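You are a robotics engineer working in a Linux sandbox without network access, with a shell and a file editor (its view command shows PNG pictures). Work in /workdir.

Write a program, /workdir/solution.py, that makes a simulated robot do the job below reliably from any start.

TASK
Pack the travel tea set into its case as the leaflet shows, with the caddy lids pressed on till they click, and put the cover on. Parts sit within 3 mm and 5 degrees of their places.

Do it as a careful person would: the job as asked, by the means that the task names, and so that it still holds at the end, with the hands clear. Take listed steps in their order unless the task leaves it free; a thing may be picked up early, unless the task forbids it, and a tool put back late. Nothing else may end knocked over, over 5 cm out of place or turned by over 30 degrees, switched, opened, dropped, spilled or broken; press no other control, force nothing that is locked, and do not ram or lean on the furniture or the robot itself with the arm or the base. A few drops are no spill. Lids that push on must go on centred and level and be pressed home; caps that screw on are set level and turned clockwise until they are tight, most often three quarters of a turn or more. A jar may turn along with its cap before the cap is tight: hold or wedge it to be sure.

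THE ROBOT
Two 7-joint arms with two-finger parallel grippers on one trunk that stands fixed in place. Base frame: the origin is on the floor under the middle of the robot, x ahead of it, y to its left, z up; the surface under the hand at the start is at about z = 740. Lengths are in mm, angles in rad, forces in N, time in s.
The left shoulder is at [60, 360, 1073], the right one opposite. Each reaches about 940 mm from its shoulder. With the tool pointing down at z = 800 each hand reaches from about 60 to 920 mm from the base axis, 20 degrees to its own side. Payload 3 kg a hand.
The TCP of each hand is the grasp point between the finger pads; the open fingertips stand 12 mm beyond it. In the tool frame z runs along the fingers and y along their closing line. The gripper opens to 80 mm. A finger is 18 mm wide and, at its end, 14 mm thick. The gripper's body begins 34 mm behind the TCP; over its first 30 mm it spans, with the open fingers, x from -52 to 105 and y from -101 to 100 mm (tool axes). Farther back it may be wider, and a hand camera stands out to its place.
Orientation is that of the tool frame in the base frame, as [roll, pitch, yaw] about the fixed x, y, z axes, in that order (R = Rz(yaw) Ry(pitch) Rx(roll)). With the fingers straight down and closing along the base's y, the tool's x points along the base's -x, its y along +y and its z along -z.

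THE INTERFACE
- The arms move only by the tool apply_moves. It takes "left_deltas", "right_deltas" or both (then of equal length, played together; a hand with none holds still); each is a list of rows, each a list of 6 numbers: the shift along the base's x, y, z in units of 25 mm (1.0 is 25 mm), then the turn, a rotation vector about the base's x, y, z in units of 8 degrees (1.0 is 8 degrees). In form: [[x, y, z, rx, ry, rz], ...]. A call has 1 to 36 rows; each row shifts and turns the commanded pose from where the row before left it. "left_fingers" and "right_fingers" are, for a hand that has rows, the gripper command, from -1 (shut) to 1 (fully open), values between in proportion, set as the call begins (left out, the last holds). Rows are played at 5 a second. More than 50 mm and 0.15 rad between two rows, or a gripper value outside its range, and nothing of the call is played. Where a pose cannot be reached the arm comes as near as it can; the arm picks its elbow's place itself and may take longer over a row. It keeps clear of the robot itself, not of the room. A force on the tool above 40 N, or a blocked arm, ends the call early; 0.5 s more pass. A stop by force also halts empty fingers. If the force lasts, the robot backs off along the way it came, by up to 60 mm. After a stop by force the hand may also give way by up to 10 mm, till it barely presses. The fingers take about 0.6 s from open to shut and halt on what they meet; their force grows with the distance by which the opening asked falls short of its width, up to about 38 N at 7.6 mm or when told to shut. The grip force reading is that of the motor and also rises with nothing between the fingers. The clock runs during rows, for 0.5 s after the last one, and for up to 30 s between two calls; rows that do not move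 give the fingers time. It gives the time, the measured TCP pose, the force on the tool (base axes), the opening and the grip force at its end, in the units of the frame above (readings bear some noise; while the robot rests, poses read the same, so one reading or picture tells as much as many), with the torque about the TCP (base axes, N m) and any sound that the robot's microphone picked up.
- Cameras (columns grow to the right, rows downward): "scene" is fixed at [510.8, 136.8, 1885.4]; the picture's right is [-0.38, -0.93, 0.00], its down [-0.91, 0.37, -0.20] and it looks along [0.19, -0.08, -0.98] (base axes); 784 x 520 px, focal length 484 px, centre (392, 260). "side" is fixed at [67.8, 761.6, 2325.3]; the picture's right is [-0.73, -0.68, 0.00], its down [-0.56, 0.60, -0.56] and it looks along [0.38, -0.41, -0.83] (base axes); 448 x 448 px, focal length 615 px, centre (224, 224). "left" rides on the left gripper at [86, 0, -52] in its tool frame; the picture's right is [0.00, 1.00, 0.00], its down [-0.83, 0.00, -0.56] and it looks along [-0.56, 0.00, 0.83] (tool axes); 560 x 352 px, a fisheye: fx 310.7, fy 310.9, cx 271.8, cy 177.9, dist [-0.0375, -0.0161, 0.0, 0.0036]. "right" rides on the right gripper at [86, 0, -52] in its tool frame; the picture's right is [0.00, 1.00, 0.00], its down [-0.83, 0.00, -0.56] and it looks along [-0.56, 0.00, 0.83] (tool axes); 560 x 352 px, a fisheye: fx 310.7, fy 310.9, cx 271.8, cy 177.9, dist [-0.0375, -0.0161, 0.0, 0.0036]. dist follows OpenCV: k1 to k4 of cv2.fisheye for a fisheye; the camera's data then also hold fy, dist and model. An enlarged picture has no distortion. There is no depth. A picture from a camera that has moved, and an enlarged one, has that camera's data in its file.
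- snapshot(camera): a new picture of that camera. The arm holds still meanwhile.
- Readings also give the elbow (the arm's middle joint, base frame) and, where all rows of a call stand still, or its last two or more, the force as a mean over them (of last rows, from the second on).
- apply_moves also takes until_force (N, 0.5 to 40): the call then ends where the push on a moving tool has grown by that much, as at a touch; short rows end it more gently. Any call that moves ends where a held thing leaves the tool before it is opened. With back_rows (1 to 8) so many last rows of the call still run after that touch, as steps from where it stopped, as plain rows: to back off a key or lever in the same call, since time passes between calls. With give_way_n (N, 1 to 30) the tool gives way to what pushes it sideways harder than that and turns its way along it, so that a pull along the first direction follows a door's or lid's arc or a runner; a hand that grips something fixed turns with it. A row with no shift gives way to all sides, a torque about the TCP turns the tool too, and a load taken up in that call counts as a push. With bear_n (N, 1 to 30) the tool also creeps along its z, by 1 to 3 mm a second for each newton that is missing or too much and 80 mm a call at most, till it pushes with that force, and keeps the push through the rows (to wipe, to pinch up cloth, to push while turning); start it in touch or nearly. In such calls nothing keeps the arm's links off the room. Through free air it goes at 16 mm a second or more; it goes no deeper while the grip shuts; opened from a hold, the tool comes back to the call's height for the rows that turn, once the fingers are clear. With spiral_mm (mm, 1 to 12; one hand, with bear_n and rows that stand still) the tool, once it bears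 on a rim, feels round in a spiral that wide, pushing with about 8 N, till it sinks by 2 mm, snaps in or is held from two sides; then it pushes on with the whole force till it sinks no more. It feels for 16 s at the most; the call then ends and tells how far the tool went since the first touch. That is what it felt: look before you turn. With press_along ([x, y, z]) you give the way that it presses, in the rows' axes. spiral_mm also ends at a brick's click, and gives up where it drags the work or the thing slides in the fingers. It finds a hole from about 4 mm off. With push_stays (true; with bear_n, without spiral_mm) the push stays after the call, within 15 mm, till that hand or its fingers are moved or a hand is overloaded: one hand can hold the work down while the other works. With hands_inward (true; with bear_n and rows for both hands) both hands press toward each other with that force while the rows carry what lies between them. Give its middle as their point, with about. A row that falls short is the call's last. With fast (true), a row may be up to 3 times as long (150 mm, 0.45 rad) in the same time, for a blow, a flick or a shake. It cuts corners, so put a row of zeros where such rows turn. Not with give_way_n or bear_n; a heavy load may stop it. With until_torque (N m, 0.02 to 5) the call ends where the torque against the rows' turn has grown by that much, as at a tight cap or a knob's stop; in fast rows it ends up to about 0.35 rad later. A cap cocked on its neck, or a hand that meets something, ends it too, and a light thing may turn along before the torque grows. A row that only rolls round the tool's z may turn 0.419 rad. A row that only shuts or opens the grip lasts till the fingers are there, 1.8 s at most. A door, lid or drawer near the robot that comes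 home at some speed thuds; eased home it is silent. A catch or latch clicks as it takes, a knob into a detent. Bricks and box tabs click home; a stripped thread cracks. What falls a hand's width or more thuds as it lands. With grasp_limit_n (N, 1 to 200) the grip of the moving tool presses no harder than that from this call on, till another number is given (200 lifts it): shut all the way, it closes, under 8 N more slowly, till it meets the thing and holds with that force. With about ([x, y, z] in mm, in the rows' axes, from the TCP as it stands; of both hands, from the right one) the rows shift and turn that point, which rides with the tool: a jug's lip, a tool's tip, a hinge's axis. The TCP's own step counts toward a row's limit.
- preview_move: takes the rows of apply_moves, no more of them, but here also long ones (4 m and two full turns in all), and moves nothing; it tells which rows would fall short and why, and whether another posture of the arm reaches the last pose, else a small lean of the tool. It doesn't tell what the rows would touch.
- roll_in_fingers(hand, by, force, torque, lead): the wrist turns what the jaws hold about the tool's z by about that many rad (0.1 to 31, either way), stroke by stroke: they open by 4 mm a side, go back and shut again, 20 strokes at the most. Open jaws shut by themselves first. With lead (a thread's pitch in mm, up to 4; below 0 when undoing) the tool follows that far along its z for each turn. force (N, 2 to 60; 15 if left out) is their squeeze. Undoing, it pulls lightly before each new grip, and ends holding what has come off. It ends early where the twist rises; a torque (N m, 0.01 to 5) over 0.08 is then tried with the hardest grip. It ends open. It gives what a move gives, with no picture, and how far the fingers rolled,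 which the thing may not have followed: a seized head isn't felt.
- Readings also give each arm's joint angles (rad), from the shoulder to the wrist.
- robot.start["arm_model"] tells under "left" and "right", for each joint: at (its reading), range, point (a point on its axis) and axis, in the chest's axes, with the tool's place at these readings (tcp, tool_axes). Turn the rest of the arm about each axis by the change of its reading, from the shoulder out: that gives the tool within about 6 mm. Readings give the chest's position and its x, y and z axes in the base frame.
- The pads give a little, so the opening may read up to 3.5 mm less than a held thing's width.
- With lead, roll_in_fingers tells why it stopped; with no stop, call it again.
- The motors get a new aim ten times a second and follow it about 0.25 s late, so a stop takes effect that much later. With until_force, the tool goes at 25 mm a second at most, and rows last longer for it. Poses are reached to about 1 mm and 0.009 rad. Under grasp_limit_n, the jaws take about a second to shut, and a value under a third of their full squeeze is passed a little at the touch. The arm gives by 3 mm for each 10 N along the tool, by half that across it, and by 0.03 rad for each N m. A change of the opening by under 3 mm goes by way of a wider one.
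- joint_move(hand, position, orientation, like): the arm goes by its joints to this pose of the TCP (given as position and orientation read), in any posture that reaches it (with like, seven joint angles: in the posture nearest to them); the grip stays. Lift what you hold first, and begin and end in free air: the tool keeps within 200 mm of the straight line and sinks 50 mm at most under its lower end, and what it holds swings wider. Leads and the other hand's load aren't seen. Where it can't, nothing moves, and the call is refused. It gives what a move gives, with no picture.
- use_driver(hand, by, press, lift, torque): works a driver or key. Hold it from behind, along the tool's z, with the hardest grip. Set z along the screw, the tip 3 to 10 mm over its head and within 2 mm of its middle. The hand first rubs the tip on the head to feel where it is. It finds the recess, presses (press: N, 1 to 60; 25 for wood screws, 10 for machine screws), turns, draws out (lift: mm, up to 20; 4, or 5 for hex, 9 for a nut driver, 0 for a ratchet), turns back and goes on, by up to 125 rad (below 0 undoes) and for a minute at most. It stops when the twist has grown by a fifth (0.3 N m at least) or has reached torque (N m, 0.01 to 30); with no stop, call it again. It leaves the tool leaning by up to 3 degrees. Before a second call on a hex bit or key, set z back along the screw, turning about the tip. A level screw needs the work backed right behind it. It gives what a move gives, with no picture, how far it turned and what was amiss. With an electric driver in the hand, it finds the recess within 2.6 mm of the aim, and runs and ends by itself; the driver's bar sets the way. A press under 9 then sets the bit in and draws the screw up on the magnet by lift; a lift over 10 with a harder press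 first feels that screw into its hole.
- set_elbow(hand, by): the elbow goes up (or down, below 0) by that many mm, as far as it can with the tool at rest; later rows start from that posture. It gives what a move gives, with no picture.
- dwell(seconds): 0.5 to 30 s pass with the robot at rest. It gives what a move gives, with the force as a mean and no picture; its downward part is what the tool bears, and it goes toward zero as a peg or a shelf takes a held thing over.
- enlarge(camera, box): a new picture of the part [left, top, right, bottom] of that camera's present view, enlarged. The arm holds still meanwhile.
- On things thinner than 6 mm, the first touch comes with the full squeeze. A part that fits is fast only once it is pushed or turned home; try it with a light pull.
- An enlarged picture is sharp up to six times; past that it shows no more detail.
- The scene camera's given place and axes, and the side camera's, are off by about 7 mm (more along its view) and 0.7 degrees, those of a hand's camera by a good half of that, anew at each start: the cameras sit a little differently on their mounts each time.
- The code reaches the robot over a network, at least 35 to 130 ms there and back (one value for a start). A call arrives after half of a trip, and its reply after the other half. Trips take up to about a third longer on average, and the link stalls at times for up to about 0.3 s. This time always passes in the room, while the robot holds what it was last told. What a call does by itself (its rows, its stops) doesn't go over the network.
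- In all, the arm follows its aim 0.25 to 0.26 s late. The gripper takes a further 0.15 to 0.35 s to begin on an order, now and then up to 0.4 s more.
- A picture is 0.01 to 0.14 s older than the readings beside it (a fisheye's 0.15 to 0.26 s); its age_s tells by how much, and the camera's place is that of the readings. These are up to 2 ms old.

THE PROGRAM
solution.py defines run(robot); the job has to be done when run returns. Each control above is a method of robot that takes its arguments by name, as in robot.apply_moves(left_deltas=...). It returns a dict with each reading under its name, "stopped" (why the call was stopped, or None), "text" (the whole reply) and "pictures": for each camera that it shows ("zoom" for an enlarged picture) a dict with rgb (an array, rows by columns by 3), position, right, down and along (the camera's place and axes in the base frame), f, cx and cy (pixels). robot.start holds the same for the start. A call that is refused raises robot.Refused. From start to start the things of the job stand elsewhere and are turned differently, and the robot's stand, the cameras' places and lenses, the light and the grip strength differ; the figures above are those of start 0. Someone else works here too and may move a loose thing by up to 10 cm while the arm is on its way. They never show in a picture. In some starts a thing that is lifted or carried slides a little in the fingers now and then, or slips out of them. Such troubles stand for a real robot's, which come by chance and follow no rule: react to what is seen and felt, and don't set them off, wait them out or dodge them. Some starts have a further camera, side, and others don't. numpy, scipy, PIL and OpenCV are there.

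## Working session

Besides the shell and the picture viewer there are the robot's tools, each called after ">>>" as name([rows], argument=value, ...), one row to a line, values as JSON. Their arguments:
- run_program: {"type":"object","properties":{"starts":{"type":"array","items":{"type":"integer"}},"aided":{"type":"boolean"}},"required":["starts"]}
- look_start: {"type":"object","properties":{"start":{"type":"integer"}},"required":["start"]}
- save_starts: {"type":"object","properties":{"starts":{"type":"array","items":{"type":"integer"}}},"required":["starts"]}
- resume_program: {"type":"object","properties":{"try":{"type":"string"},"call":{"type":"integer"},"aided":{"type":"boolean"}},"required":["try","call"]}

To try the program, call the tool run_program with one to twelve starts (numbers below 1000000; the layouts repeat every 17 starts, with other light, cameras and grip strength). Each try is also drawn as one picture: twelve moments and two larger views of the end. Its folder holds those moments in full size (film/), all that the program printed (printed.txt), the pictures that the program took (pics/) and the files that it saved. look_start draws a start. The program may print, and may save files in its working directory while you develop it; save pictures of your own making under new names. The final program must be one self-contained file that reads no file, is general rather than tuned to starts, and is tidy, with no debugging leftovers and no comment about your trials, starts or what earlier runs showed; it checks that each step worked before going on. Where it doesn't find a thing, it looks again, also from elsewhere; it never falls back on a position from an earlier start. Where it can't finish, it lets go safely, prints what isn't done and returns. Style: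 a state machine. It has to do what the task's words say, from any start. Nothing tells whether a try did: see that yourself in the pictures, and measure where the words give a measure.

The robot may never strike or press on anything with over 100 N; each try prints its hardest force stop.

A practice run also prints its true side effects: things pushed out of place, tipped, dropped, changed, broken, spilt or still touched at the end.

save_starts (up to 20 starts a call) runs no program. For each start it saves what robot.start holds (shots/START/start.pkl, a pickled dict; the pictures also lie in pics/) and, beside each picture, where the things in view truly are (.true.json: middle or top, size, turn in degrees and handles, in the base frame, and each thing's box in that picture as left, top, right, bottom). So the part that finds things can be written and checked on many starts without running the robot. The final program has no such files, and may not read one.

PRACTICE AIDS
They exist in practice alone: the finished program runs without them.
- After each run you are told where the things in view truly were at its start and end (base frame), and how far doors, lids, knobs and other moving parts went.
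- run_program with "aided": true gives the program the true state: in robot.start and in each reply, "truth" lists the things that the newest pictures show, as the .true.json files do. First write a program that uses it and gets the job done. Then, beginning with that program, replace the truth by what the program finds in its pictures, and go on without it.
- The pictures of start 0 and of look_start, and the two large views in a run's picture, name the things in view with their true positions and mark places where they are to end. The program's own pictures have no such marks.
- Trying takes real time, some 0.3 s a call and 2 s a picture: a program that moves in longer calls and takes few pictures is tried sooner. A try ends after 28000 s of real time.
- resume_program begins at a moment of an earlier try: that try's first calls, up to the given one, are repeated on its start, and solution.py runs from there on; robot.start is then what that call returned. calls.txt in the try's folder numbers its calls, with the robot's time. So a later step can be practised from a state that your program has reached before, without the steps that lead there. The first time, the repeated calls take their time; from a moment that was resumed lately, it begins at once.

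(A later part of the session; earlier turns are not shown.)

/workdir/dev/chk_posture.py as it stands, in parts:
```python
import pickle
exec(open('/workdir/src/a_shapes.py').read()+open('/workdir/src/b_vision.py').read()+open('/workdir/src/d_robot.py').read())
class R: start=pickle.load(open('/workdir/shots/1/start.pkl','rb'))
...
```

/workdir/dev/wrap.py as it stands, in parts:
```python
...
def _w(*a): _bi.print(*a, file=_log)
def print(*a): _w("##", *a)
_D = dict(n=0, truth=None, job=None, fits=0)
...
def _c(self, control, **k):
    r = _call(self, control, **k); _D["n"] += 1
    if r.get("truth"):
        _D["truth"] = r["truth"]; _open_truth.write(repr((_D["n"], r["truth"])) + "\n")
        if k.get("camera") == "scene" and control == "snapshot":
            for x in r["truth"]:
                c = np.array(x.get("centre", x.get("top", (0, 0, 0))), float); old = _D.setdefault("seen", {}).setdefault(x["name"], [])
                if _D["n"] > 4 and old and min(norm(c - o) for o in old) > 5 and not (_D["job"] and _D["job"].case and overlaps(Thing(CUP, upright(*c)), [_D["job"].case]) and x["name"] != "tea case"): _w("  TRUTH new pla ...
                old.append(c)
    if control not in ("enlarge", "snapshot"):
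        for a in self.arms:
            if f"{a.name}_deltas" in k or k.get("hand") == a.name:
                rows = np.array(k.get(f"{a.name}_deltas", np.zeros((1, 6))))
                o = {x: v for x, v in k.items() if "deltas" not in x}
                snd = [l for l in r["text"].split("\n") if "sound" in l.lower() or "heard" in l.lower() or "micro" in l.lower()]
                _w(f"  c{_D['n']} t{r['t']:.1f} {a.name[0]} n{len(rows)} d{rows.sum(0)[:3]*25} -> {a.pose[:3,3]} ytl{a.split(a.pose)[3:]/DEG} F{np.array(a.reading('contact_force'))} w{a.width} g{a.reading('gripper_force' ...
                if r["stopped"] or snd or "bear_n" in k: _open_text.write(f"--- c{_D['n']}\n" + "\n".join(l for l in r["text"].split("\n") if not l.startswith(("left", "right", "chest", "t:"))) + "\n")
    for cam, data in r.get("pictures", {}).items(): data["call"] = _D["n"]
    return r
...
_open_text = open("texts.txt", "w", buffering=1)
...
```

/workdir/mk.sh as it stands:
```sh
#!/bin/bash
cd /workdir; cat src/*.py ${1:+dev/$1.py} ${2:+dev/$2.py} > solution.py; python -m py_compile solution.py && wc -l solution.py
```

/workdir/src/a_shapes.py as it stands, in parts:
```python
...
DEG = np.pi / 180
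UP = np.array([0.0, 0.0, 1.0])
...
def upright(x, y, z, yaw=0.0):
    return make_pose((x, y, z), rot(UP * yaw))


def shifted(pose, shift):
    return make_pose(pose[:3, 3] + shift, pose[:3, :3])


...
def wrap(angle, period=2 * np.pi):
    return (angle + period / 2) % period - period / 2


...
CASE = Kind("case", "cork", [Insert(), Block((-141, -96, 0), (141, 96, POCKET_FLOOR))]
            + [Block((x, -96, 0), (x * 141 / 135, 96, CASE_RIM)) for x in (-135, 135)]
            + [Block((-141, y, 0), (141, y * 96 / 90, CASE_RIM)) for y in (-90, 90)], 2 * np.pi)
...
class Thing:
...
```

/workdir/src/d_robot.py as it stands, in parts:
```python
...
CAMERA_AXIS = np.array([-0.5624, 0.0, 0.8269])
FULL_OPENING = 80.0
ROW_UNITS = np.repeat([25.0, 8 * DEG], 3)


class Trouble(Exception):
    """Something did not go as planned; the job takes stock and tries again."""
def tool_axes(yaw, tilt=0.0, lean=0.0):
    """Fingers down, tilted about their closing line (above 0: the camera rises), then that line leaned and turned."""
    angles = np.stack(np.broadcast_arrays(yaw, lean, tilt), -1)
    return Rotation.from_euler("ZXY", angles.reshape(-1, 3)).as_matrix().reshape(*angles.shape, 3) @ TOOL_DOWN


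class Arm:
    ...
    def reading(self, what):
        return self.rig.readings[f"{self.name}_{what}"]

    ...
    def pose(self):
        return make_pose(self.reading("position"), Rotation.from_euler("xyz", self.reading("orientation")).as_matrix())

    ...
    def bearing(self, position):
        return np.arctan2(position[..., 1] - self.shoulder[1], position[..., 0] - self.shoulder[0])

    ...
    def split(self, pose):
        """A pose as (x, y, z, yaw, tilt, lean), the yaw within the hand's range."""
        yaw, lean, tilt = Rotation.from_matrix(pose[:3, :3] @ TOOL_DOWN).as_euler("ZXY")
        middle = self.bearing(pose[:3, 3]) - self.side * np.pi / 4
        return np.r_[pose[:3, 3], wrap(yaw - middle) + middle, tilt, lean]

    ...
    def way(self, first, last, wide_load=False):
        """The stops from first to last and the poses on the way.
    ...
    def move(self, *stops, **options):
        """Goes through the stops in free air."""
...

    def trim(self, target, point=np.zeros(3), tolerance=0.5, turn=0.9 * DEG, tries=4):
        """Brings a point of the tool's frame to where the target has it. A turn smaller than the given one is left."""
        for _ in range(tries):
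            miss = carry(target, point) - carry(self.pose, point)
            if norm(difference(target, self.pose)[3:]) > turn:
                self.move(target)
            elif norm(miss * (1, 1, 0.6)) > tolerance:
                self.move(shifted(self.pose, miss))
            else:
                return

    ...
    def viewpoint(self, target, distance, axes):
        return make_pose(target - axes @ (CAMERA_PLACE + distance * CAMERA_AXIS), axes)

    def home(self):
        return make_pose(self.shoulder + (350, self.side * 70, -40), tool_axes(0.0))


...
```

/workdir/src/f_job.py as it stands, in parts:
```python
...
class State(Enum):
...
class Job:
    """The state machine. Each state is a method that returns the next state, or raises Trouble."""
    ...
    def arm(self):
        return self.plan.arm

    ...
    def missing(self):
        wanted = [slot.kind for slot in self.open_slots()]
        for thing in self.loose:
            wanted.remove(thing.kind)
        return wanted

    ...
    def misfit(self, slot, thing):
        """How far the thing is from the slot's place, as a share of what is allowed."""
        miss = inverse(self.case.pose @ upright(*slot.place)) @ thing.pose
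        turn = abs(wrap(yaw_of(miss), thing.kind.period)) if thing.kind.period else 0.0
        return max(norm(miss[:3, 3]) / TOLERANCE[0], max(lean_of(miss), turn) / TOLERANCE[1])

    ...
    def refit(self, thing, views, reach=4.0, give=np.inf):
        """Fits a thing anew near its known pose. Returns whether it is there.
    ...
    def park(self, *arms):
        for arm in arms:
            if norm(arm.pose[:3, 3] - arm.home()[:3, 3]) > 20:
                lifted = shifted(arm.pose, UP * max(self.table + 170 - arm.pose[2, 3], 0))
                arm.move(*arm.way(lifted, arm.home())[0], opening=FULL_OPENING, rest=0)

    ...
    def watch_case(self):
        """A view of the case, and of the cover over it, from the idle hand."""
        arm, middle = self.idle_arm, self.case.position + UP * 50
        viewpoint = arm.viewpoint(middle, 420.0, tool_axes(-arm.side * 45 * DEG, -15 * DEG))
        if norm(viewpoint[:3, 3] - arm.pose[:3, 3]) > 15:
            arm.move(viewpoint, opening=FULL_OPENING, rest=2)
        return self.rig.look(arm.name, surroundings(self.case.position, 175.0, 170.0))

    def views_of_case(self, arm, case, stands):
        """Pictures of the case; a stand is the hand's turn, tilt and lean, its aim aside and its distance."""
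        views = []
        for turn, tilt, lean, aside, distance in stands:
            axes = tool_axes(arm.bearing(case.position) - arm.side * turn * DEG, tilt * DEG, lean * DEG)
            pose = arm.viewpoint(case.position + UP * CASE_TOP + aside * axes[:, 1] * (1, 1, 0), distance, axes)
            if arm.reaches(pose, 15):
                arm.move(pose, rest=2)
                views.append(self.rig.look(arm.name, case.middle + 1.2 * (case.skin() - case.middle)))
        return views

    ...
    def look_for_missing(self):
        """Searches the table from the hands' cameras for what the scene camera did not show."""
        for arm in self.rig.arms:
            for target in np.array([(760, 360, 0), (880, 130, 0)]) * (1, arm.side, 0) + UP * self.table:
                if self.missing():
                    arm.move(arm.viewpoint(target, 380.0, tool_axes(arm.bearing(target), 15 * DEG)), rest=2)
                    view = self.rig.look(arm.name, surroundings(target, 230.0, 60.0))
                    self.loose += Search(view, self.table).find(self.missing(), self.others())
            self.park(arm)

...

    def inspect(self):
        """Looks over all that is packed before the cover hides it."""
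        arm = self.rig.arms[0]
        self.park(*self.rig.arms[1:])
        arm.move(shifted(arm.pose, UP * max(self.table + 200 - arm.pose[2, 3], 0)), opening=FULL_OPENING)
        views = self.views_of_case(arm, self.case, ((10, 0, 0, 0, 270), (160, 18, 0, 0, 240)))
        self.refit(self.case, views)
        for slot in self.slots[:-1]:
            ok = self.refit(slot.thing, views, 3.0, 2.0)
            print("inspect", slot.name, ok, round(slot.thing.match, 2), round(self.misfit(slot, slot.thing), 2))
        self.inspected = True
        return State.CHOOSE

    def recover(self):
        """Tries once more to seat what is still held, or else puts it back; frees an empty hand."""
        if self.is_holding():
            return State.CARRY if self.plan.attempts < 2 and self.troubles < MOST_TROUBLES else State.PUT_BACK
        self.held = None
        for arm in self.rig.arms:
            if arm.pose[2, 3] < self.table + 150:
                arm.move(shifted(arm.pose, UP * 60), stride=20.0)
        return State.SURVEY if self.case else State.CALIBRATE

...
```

```bash
cd /workdir && cut -c1-200 runs/015_start0/log.txt | grep -v '^  c[0-9]' | head -80
```

```text
SURVEY 
  f001_survey_case cNone ok=True m0.84 at[787.  -55.3 740.2] yaw-91.08 lean0.0 moved[0.1 0.3 0. ] [-0.  -0.  -0.1] free[-0.6  0.6  2.3] [ 0.5 -0.4  0.1] m0.84>0.92
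  cover [925.2 249.5 740.2] 90 m0.81
CHOOSE 
INSPECT 
## inspect: the left arm did not get where it was sent
RECOVER 
SURVEY 
  f002_survey_case cNone ok=True m0.83 at[787.  -55.3 740.2] yaw-91.08 lean0.0 moved[-0. -0.  0.] [-0. -0. -0.] free[-0.5  0.6  2.3] [ 0.5 -0.4  0.1] m0.83>0.93
  cover [925.2 249.5 740.2] 90 m0.80
CHOOSE 
INSPECT 
## inspect: the left arm did not get where it was sent
RECOVER 
SURVEY 
  f003_survey_case cNone ok=True m0.83 at[787.  -55.3 740.2] yaw-91.08 lean0.0 moved[0. 0. 0.] [-0. -0.  0.] free[-0.6  0.6  2.4] [ 0.5 -0.4  0.1] m0.83>0.93
  cover [925.2 249.5 740.2] 90 m0.81
CHOOSE 
INSPECT 
  f004_inspect_case c343 ok=True m0.89 at[786.9 -55.  740.2] yaw-91.08 lean0.0 moved[-0.1  0.2 -0. ] [-0. -0. -0.] free[ 0.1 -0.1 -0.3] [-0.2 -0.2 -0. ] m0.89>0.91
  f005_inspect_scoop c343 ok=True m0.77 at[782.1 -24.8 769.2] yaw89.42 lean0.0 moved[ 0.2 -0.8  0. ] [0.  0.  0.5] free[-0.3  0.   0. ] [ 0.1  0.9 -0. ] m0.77>0.74
## inspect scoop True 0.77 0.14
  f006_inspect_cup c343 ok=True m0.85 at[733.   47.4 757.6] yaw-8.73 lean3.7 moved[-1.   2.7 -0.6] [ 3.7  0.6 -0.1] free[-0.7  2.8 -0.6] [ 3.7  0.6 -0.1] m0.72>0.85
## inspect lower cup 1 True 0.85 1.16
  f007_inspect_cup c343 ok=True m0.78 at[731.8 -22.1 758.2] yaw-15.94 lean0.0 moved[ 1.  -0.4 -0. ] [ 0.  0. -0.] free[-0.7  1.4 -1.3] [ 1.6  0.7 -0. ] m0.78>0.81
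## inspect lower cup 2 True 0.78 0.1
  f008_inspect_cup c343 ok=True m0.82 at[730.8 -88.6 758.2] yaw-68.60 lean0.0 moved[ 1.2  0.1 -0. ] [ 0.  0. -0.] free[-0.8  0.4 -0.5] [0.9 0.8 0. ] m0.82>0.85
## inspect lower cup 3 True 0.82 0.27
  f009_inspect_cup c343 ok=True m0.65 at[734.1  45.1 767.2] yaw-23.66 lean0.0 moved[-0.2  0.2  0. ] [-0. -0. -0.] free[0.2 0.3 0.8] [ 0.3 -0.2  0. ] m0.65>0.67
## inspect upper cup 1 True 0.65 0.58
  f010_inspect_cup c343 ok=True m0.75 at[731.7 -21.6 767.2] yaw-23.67 lean0.0 moved[-0.7  0.2  0. ] [ 0.  0. -0.] free[-0.2 -0.1  0.4] [-0.1  0.6 -0. ] m0.75>0.75
## inspect upper cup 2 True 0.75 0.15
  f011_inspect_cup c343 ok=True m0.86 at[730.  -87.8 767.2] yaw-30.96 lean0.0 moved[-0.5  0.3  0. ] [-0.  0. -0.] free[-0.2 -0.4  0.2] [-1.   0.5 -0. ] m0.86>0.88
## inspect upper cup 3 True 0.86 0.12
  f012_inspect_blue_caddy c343 ok=True m0.55 at[ 735.2 -158.8  758.2] yaw13.86 lean0.0 moved[-0.2 -2.2  0. ] [-0. -0.  0.] free[ 2.3  3.3 17. ] [ 5.3 -2.7 -0. ] m0.55>0.37
## inspect blue caddy True 0.55 0.58
  f013_inspect_red_caddy c343 ok=True m0.71 at[ 834.5 -156.7  758.2] yaw-1.11 lean0.0 moved[-0.1  1.5  0. ] [-0. -0. -0.] free[ 0.  -0.3  0. ] [-0.5 -0.2 -0. ] m0.71>0.69
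## inspect red caddy True 0.71 0.75
  f014_inspect_caddy_lid c343 ok=True m0.81 at[ 735.  -158.6  808.2] yaw6.55 lean0.0 moved[-0.3 -1.2  0. ] [ 0. -0.  0.] free[0.1 0.2 0.1] [ 0.8 -1.4 -0. ] m0.81>0.83
## inspect lid of the blue caddy True 0.81 0.53
  f015_inspect_caddy_lid c343 ok=True m0.81 at[ 834.6 -158.6  808.2] yaw13.84 lean0.0 moved[-0.3 -0.6  0. ] [-0. -0.  0.] free[0.  0.1 0.3] [-0.6  0.2 -0. ] m0.81>0.79
## inspect lid of the red caddy True 0.81 0.17
  f016_inspect_pitcher c343 ok=True m0.97 at[837.4 -92.2 758.2] yaw-95.68 lean0.0 moved[ 2.2 -1.8 -0. ] [ 0. -0.  0.] free[ 1.4 -1.   0.1] [-1.9 -2.6  0. ] m0.97>0.97
## inspect pitcher True 0.97 0.92
  f017_inspect_teapot c343 ok=True m0.84 at[838.   11.2 758.2] yaw-93.87 lean0.0 moved[1.1 2.1 0. ] [ 0.   0.  -1.1] free[-0.2 -0.3  0.8] [-0.3  0.3  0.2] m0.84>0.83
## inspect teapot True 0.84 0.56
  f018_inspect_strainer c343 ok=False m0.00 at[835.7 -90.9 798.6] yaw28.86 lean0.0 moved[0. 0. 0.] [0. 0. 0.]
## inspect strainer False 0.0 0.38
  f019_inspect_infuser c343 ok=True m0.74 at[837.2   7.8 773.9] yaw6.49 lean0.0 moved[ 1.  -0.5  0. ] [ 0.  0. -0.] free[-4.2 -0.2  1.5] [-0.4  3.7  0. ] m0.74>0.76
## inspect infuser True 0.74 0.8
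  f020_inspect_teapot_lid c343 ok=True m0.50 at[829.9  10.  807.8] yaw-16.10 lean8.0 moved[-5.7  2.1 -3.4] [-0.2  8.   0. ] free[-1.2  0.8 -3.4] [-0.2  8.   0. ] m0.32>0.50
## inspect teapot lid True 0.5 2.96
CHOOSE 
  plan left cover at[925.2 249.5 740.2] to[786.9 -55.  766.2] cost2.8 LIFT grasp[  0.    1.5 112.6] open41.0 cpu0.3
APPROACH cover
  f021_approach_cover c348 ok=True m0.89 at[924.5 250.2 740.2] yaw89.88 lean0.0 moved[-0.7  0.6  0. ] [-0.  -0.  -0.1] free[ 0.1 -0.3  0.5] [-0.  -0.1  0. ] m0.89>0.91
GRASP cover
CARRY cover
  f022_carry_cover c357 ok=True m0.73 at[788.5 -54.5 846.4] yaw89.44 lean0.7 moved[1.5 0.2 0.7] [ 0.6 -0.5  0.5] free[-0.3  0.1  0.7] [ 0.6 -0.5 -0. ] m0.73>0.73
  f023_carry_case c357 ok=True m0.84 at[786.9 -55.5 740.2] yaw-91.03 lean0.0 moved[-0.  -0.5  0. ] [-0.  -0.   0.1] free[-0.3 -0.3  0.7] [-0. -0. -0.] m0.84>0.86
SEAT cover
## cover short 0.6
RELEASE cover
VERIFY cover
  f024_verify_cover c365 ok=True m0.76 at[787.2 -53.9 766.2] yaw89.23 lean0.0 moved[0.3 1.6 0. ] [ 0.  -0.   0.3] free[0.1 0.  0.3] [ 0.2 -0.2  0.1] m0.76>0.81
## cover [-1.6  0.3  0. ] 0.0 -179.7 0.76
CHOOSE cover
FINISH 
## Not done: lower cup 1, teapot lid
```

View /workdir/runs/015_start0/film.png

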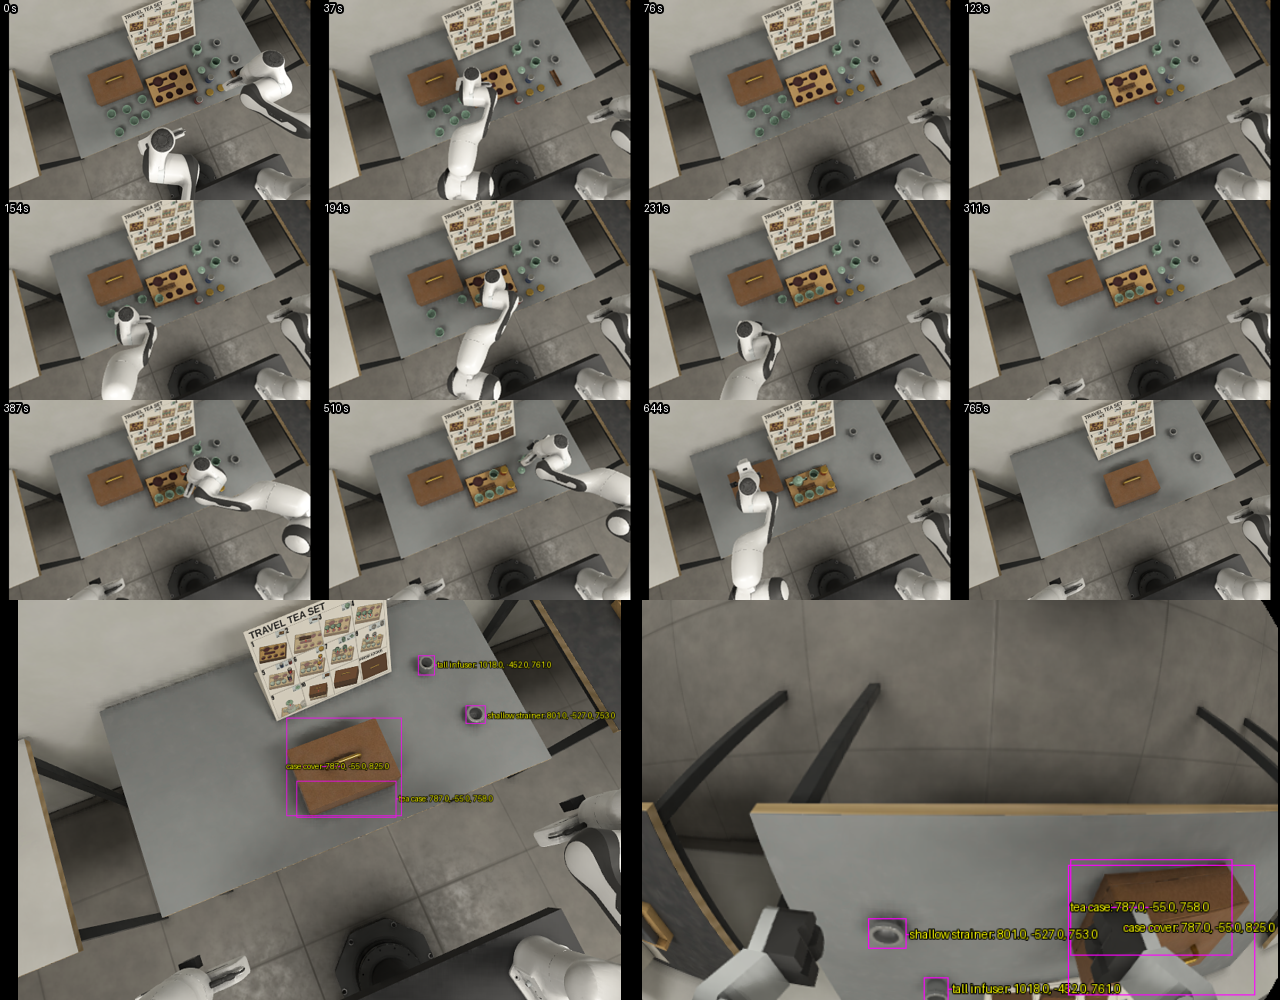

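```bash
cd /workdir && sed -n '/^INSPECT/,/^CHOOSE/p' runs/015_start0/log.txt | grep -E '^  c[0-9]|^INSP|##' | cut -c1-170 | head -24; cat runs/015_start0/texts.txt | head -20; grep -n "c1[0-3] \|c[4-9] " runs/013_start0/log.txt | head -8 | cut -c1-160
```

```text
INSPECT 
  c315 t659.8 l n2 d[0. 0. 0.] -> [ 410.4  429.1 1035.4] ytl[-0.1  0.1 -0.1] F[0. 1. 0.] w79.9 g0.1 {'left_fingers': 1.0}  
  c316 t664.0 l n18 d[ 326.  -442.3  -87.9] -> [732.1 -12.9 946.6] ytl[-39.4  -0.1   0.1] F[-0.3  0.8  0.5] w79.9 g0.1   
  c318 t666.9 l n30 d[ 56.2 -42.6 -16. ] -> [751.8 -26.  941. ] ytl[-88.1   5.8   0.1] F[0.  0.2 0.1] w79.9 g0.1   
  c319 t668.1 l n21 d[ 36.5 -29.5 -10.4] -> [753.2 -26.7 939.5] ytl[-98.1   6.8   0.1] F[-0.8  0.  -0.2] w79.9 g0.0   
## inspect: the left arm did not get where it was sent
  c320 t672.6 l n19 d[-343.2  456.6   93.6] -> [ 409.8  430.6 1035.1] ytl[-0.2 -0.1 -0.2] F[-0.2 -0.9  0.2] w79.9 g0.1 {'left_fingers': 1.0}  
INSPECT 
  c328 t679.2 l n2 d[0. 0. 0.] -> [ 410.3  430.3 1034.9] ytl[ 0.2  0.  -0.1] F[-0.1 -0.5  0.4] w79.9 g0.1 {'left_fingers': 1.0}  
  c329 t683.4 l n18 d[ 326.  -443.5  -87.4] -> [735.6 -14.7 947. ] ytl[-39.9   0.1   0.1] F[ 1.   0.  -0.2] w79.9 g0.1   
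  c331 t686.2 l n30 d[ 52.7 -40.8 -16.4] -> [752.5 -26.3 941.1] ytl[-88.1   5.6   0.3] F[ 0.5 -0.3 -0.8] w79.9 g0.2   
  c332 t687.4 l n21 d[ 35.8 -29.2 -10.5] -> [753.7 -27.4 940.2] ytl[-96.1   6.6   0.3] F[0.4 0.8 0. ] w79.9 g0.2   
## inspect: the left arm did not get where it was sent
  c333 t691.9 l n18 d[-343.7  457.3   92.9] -> [ 409.9  430.6 1029.9] ytl[-0.  -0.1 -0.2] F[ 0.5 -0.5  0.1] w79.9 g0.1 {'left_fingers': 1.0}  
INSPECT 
  c341 t698.0 l n2 d[0. 0. 0.] -> [ 409.9  430.6 1030. ] ytl[-0.1 -0.1 -0.2] F[0.1 0.6 0.2] w79.9 g0.1 {'left_fingers': 1.0}  
  c342 t702.2 l n18 d[ 326.5 -443.8  -82.5] -> [735.9 -14.5 949.8] ytl[-39.6   0.3   0. ] F[ 0.6 -0.6  0. ] w79.9 g0.0   
  c344 t705.1 l n30 d[ 52.4 -41.  -19.2] -> [752.3 -26.1 942.7] ytl[-91.2   6.2   0.4] F[-0.3  1.3 -0.2] w79.9 g0.0   
  c345 t709.7 l n20 d[ 36.  -29.4 -12.1] -> [788.2 -55.5 930.3] ytl[-189.8   18.    -0. ] F[-0.4  0.6  0.3] w79.9 g0.1   
## inspect scoop True 0.77 0.14
## inspect lower cup 1 True 0.85 1.16
## inspect lower cup 2 True 0.78 0.1
## inspect lower cup 3 True 0.82 0.27
## inspect upper cup 1 True 0.65 0.58
--- c362
stopped in row 3 (left hand): the force on the tool changed by as much as was asked; the commanded pose now lies on the row's line, as far along as the tool got
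4:  c4 t11.0 l n19 d[ 282.6 -499.1  -88.3] -> [691.  -69.7 944.8] ytl[10.6 -8.1 -0.1] F[-0.3  0.3 -0.3] w80.0 g0.1   
5:  c6 t14.8 l n15 d[ 22.1  31.3 -10. ] -> [715.1 -38.1 933.7] ytl[-39.3   0.2 -21.8] F[ 0.9 -0.3 -0.8] w80.0 g0.2   
6:  c8 t17.5 l n10 d[46.1 58.2  1.1] -> [761.   19.6 936.2] ytl[-39.6   0.   21.8] F[ 0.1 -0.1 -0.2] w80.0 g0.0   
7:  c10 t21.7 l n17 d[22.3  1.2 -2. ] -> [783.4  21.1 934.4] ytl[-119.2    0.1   14.1] F[-0.3 -0.2 -0.5] w80.0 g0.0   
8:  c12 t26.1 l n19 d[  3.1 -71.9 -13.6] -> [786.  -49.6 919.4] ytl[-189.7   17.9    0. ] F[0.1 0.1 0. ] w80.0 g0.1   
```

```bash
cd /workdir && python - <<'E'
p='/workdir/dev/wrap.py'; s=open(p).read()
i=s.index('                if r["stopped"] or snd or "bear_n" in k:'); j=s.index("    for cam, data in r.get")
s=s[:i]+'''                extra = [l for l in r["text"].split("\\n") if l.strip() and not l.startswith(("left", "right", "chest", "t:", "truth"))]
                if extra: _open_text.write(f"--- c{_D['n']} {a.reading('joint angles')}\\n" + "\\n".join(extra)[:900] + "\\n")
                if extra and not r["stopped"] and not snd: _w("    TEXT", " | ".join(extra)[:200])
'''+s[j:]
open(p,'w').write(s)
E
cat > dev/drv5.py <<'E'
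# why do some turns end early?
def run(robot):
    try:
        job = Job(robot); arm = job.rig.arms[0]; case = Thing(CASE, upright(787, -55, 740, -91 * DEG))
        for i in range(3):
            job.park(*job.rig.arms)
            for turn, tilt, dist in ((10, 0, 270), (160, 18, 240)):
                axes = tool_axes(arm.bearing(case.position) - turn * DEG, tilt * DEG)
                try: arm.move(arm.viewpoint(case.position + UP * 36, dist, axes), rest=2)
                except Trouble as e: print(e)
                print(arm.reading("joint angles"), arm.reading("elbow"))
    except Exception:
        _w(_tb.format_exc()); _bi.print(_tb.format_exc()[-700:])
E
./mk.sh wrap drv5
```

```text
1811 solution.py
```

>>> run_program(starts=[0])

```text
start 0: the program ran to its end; ended at 45 s after 13 calls; force stops 0; side effects: none; picture: runs/016_start0/film.png
truly, at the start (base frame, mm): tea case middle [787.0, -55.0, 758.0], turned -91.0 degrees; small teapot middle [946.0, -303.0, 765.0], turned -47.0 degrees; tall infuser middle [937.0, -440.0, 761.0], turned -89.0 degrees; small teapot lid middle [812.0, -280.0, 753.0], turned -81.0 degrees; tea pitcher middle [818.0, -369.0, 769.0], turned -96.0 degrees; shallow strainer middle [794.0, -505.0, 753.0], turned -85.0 degrees; tasting cup middle [675.0, 156.0, 756.0], turned -106.0 degrees; tasting cup middle [667.0, 232.0, 756.0], turned -91.0 degrees; tasting cup middle [637.0, 335.0, 756.0], turned -119.0 degrees; tasting cup middle [771.0, 141.0, 756.0], turned -77.0 degrees; tasting cup middle [748.0, 249.0, 756.0], turned -73.0 degrees; tasting cup middle [757.0, 343.0, 756.0], turned -92.0 degrees; red tea caddy middle [637.0, -174.0, 769.0], turned -100.0 degrees; blue tea caddy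 middle [736.0, -296.0, 769.0], turned -114.0 degrees; tea scoop middle [682.0, -457.0, 749.0], turned 1.0 degrees; case cover middle [925.0, 250.0, 799.0], turned -90.0 degrees
truly, at the end (base frame, mm): tea case middle [787.0, -55.0, 758.0], turned -91.0 degrees; small teapot middle [946.0, -303.0, 765.0], turned -47.0 degrees; tall infuser middle [937.0, -440.0, 761.0], turned -89.0 degrees; small teapot lid middle [812.0, -280.0, 753.0], turned -81.0 degrees; tea pitcher middle [818.0, -369.0, 769.0], turned -96.0 degrees; shallow strainer middle [794.0, -505.0, 753.0], turned -85.0 degrees; tasting cup middle [675.0, 156.0, 756.0], turned -106.0 degrees; tasting cup middle [667.0, 232.0, 756.0], turned -91.0 degrees; tasting cup middle [637.0, 335.0, 756.0], turned -119.0 degrees; tasting cup middle [771.0, 141.0, 756.0], turned -77.0 degrees; tasting cup middle [748.0, 249.0, 756.0], turned -73.0 degrees; tasting cup middle [757.0, 343.0, 756.0], turned -92.0 degrees; red tea caddy middle [637.0, -174.0, 769.0], turned -100.0 degrees; blue tea caddy middle [736.0, -296.0, 769.0], turned -114.0 degrees; tea scoop middle [682.0, -457.0, 749.0], turned 1.0 degrees; case cover middle [925.0, 250.0, 799.0], turned -90.0 degrees
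```

```bash
cd /workdir && cut -c1-240 runs/016_start0/log.txt; cat runs/016_start0/texts.txt | head -20
```

```text
  c1 t2.6 l n10 d[-94.  302.7  13.7] -> [ 411.2  430.6 1032.2] ytl[-0.1  0.  -0.1] F[ 0.2  0.2 -0.7] w80.0 g0.1 {'left_fingers': 1.0}  
  c2 t4.8 r n8 d[-203.5 -102.2   30.4] -> [ 410.5 -430.  1032.8] ytl[ 0.  -0.1  0.1] F[-0.2  0.5  0. ] w79.8 g0.0 {'right_fingers': 1.0}  
  c3 t9.0 l n18 d[ 324.7 -443.4  -84.7] -> [732.3 -14.3 948.8] ytl[-39.8   0.1   0.1] F[-0.3  0.3 -0.3] w80.0 g0.1   
## [0.466, 0.864, 0.07, 1.073, -0.059, 1.21, -0.162] [320.8, 222.6, 1213.2]
  c4 t11.8 l n30 d[ 56.  -40.9 -18.4] -> [751.9 -26.9 940.8] ytl[-91.4   5.9   0.2] F[ 1.4  0.1 -1.4] w80.0 g0.1   
  c5 t13.2 l n20 d[ 36.4 -28.3 -10.4] -> [755.4 -29.8 939. ] ytl[-106.4    7.8    0.3] F[ 0.1 -0.6 -1. ] w80.0 g0.1   
## the left arm did not get where it was sent
## [0.56, 1.176, -0.052, 0.536, -0.086, 1.461, -1.306] [337.2, 190.6, 1119.8]
  c6 t17.9 l n20 d[-345.4  459.7   94.1] -> [ 409.1  428.9 1035.7] ytl[ 0.1 -0.3  0.1] F[ 0.  -0.4  0.1] w80.0 g0.1 {'left_fingers': 1.0}  
  c7 t22.1 l n18 d[ 327.2 -441.8  -88.4] -> [737.4 -11.6 943.7] ytl[-39.6   0.3   0.1] F[ 0.6 -1.5  0.2] w80.0 g0.1   
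## [0.588, 0.892, -0.148, 1.044, 0.119, 1.218, -0.237] [314.0, 205.4, 1209.9]
  c8 t25.3 l n30 d[ 50.9 -43.6 -13.3] -> [754.6 -27.  940. ] ytl[-98.5   6.8   0.3] F[ 0.8  0.8 -0.7] w80.0 g0.0   
  c9 t29.7 l n19 d[ 33.7 -28.2  -9.6] -> [788.3 -56.3 929.1] ytl[-189.8   18.2   -0. ] F[ 0.7 -1.   0.6] w80.0 g0.1   
## [0.524, 0.99, 0.024, 0.988, -0.171, 0.873, -2.69] [328.3, 205.1, 1176.5]
  c10 t37.3 l n35 d[-378.3  486.2  104. ] -> [ 410.4  431.  1034.2] ytl[ 0.3  0.  -0.1] F[ 0.7  0.  -0.4] w80.0 g0.1 {'left_fingers': 1.0}  
  c11 t41.5 l n18 d[ 325.9 -443.9  -86.9] -> [733.7 -15.3 946.1] ytl[-39.7  -0.1   0.3] F[ 0.6 -0.4 -0.3] w80.0 g0.0   
## [0.606, 0.874, -0.161, 1.068, 0.126, 1.204, -0.236] [309.1, 204.3, 1212.5]
  c12 t44.2 l n30 d[ 54.6 -39.9 -15.7] -> [751.7 -25.6 941.6] ytl[-88.2   5.9  -0. ] F[-1.2  0.9 -0.3] w80.0 g0.1   
  c13 t45.2 l n21 d[ 36.6 -29.6 -11.2] -> [752.7 -26.2 940.5] ytl[-94.2   6.3   0.1] F[0.3 0.2 0. ] w80.0 g0.1   
## the left arm did not get where it was sent
## [0.548, 1.258, -0.065, 0.375, -0.04, 1.555, -1.115] [343.4, 193.6, 1092.2]
```

```bash
cd /workdir && python - <<'E'
p='src/d_robot.py'; s=open(p).read()
s=s.replace('''    def trim(self, target,''','''    def swing(self, target, **options):
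        """Goes to the target high over the table."""
        self.move(*self.way(shifted(self.pose, UP * max(HIGH - self.pose[2, 3], 0)), target)[0], **options)

    def trim(self, target,''')
s=s.replace("FULL_OPENING = 80.0\n","FULL_OPENING = 80.0\nHIGH = 910.0        # at this height of the TCP the hand clears everything on the table\n")
open(p,'w').write(s)
p='src/f_job.py'; s=open(p).read()
s=s.replace('''                lifted = shifted(arm.pose, UP * max(self.table + 170 - arm.pose[2, 3], 0))
                arm.move(*arm.way(lifted, arm.home())[0], opening=FULL_OPENING, rest=0)''','''                arm.swing(arm.home(), opening=FULL_OPENING, rest=0)''')
s=s.replace("            arm.move(viewpoint, opening=FULL_OPENING, rest=2)","            arm.swing(viewpoint, opening=FULL_OPENING, rest=2)")
s=s.replace("                arm.move(pose, rest=2)\n","                arm.swing(pose, opening=FULL_OPENING, rest=2)\n")
s=s.replace("arm.move(arm.viewpoint(target, 380.0,","arm.swing(arm.viewpoint(target, 380.0,")
s=s.replace("if arm.pose[2, 3] < self.table + 150:","if arm.pose[2, 3] < HIGH - 20:")
i=s.index("    def inspect(self):"); j=s.index("    def recover(self):")
s=s[:i]+'''    def inspect(self):
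        """Looks over the contents before the cover hides them; what has left its place is packed again."""
        arm, hosts = self.rig.arms[0], [slot.host for slot in self.slots]
        self.park(*self.rig.arms[1:])
        views = self.views_of_case(arm, self.case, ((160, 18, 0, 0, 240), (10, 0, 0, 0, 270)))
        if not self.refit(self.case, views):
            raise Trouble("the case is not where it was")
        self.inspected = True
        for slot in self.slots:
            if slot.thing and slot not in hosts:
                there = self.refit(slot.thing, views, 3.0, 2.0)
                print("inspect", slot.name, there, round(slot.thing.match, 2), round(self.misfit(slot, slot.thing), 2))
                if not there or self.misfit(slot, slot.thing) > 1 and slot.corrections < 2:
                    self.loose += [slot.thing] if there else []
                    slot.thing, self.inspected = None, False
                    slot.corrections += 1
        if self.missing():
            raise Trouble("not in the case: " + ", ".join(kind.name for kind in self.missing()))
        return State.CHOOSE

'''+s[j:]
open(p,'w').write(s)
E
./mk.sh wrap
```

```text
1809 solution.py
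```

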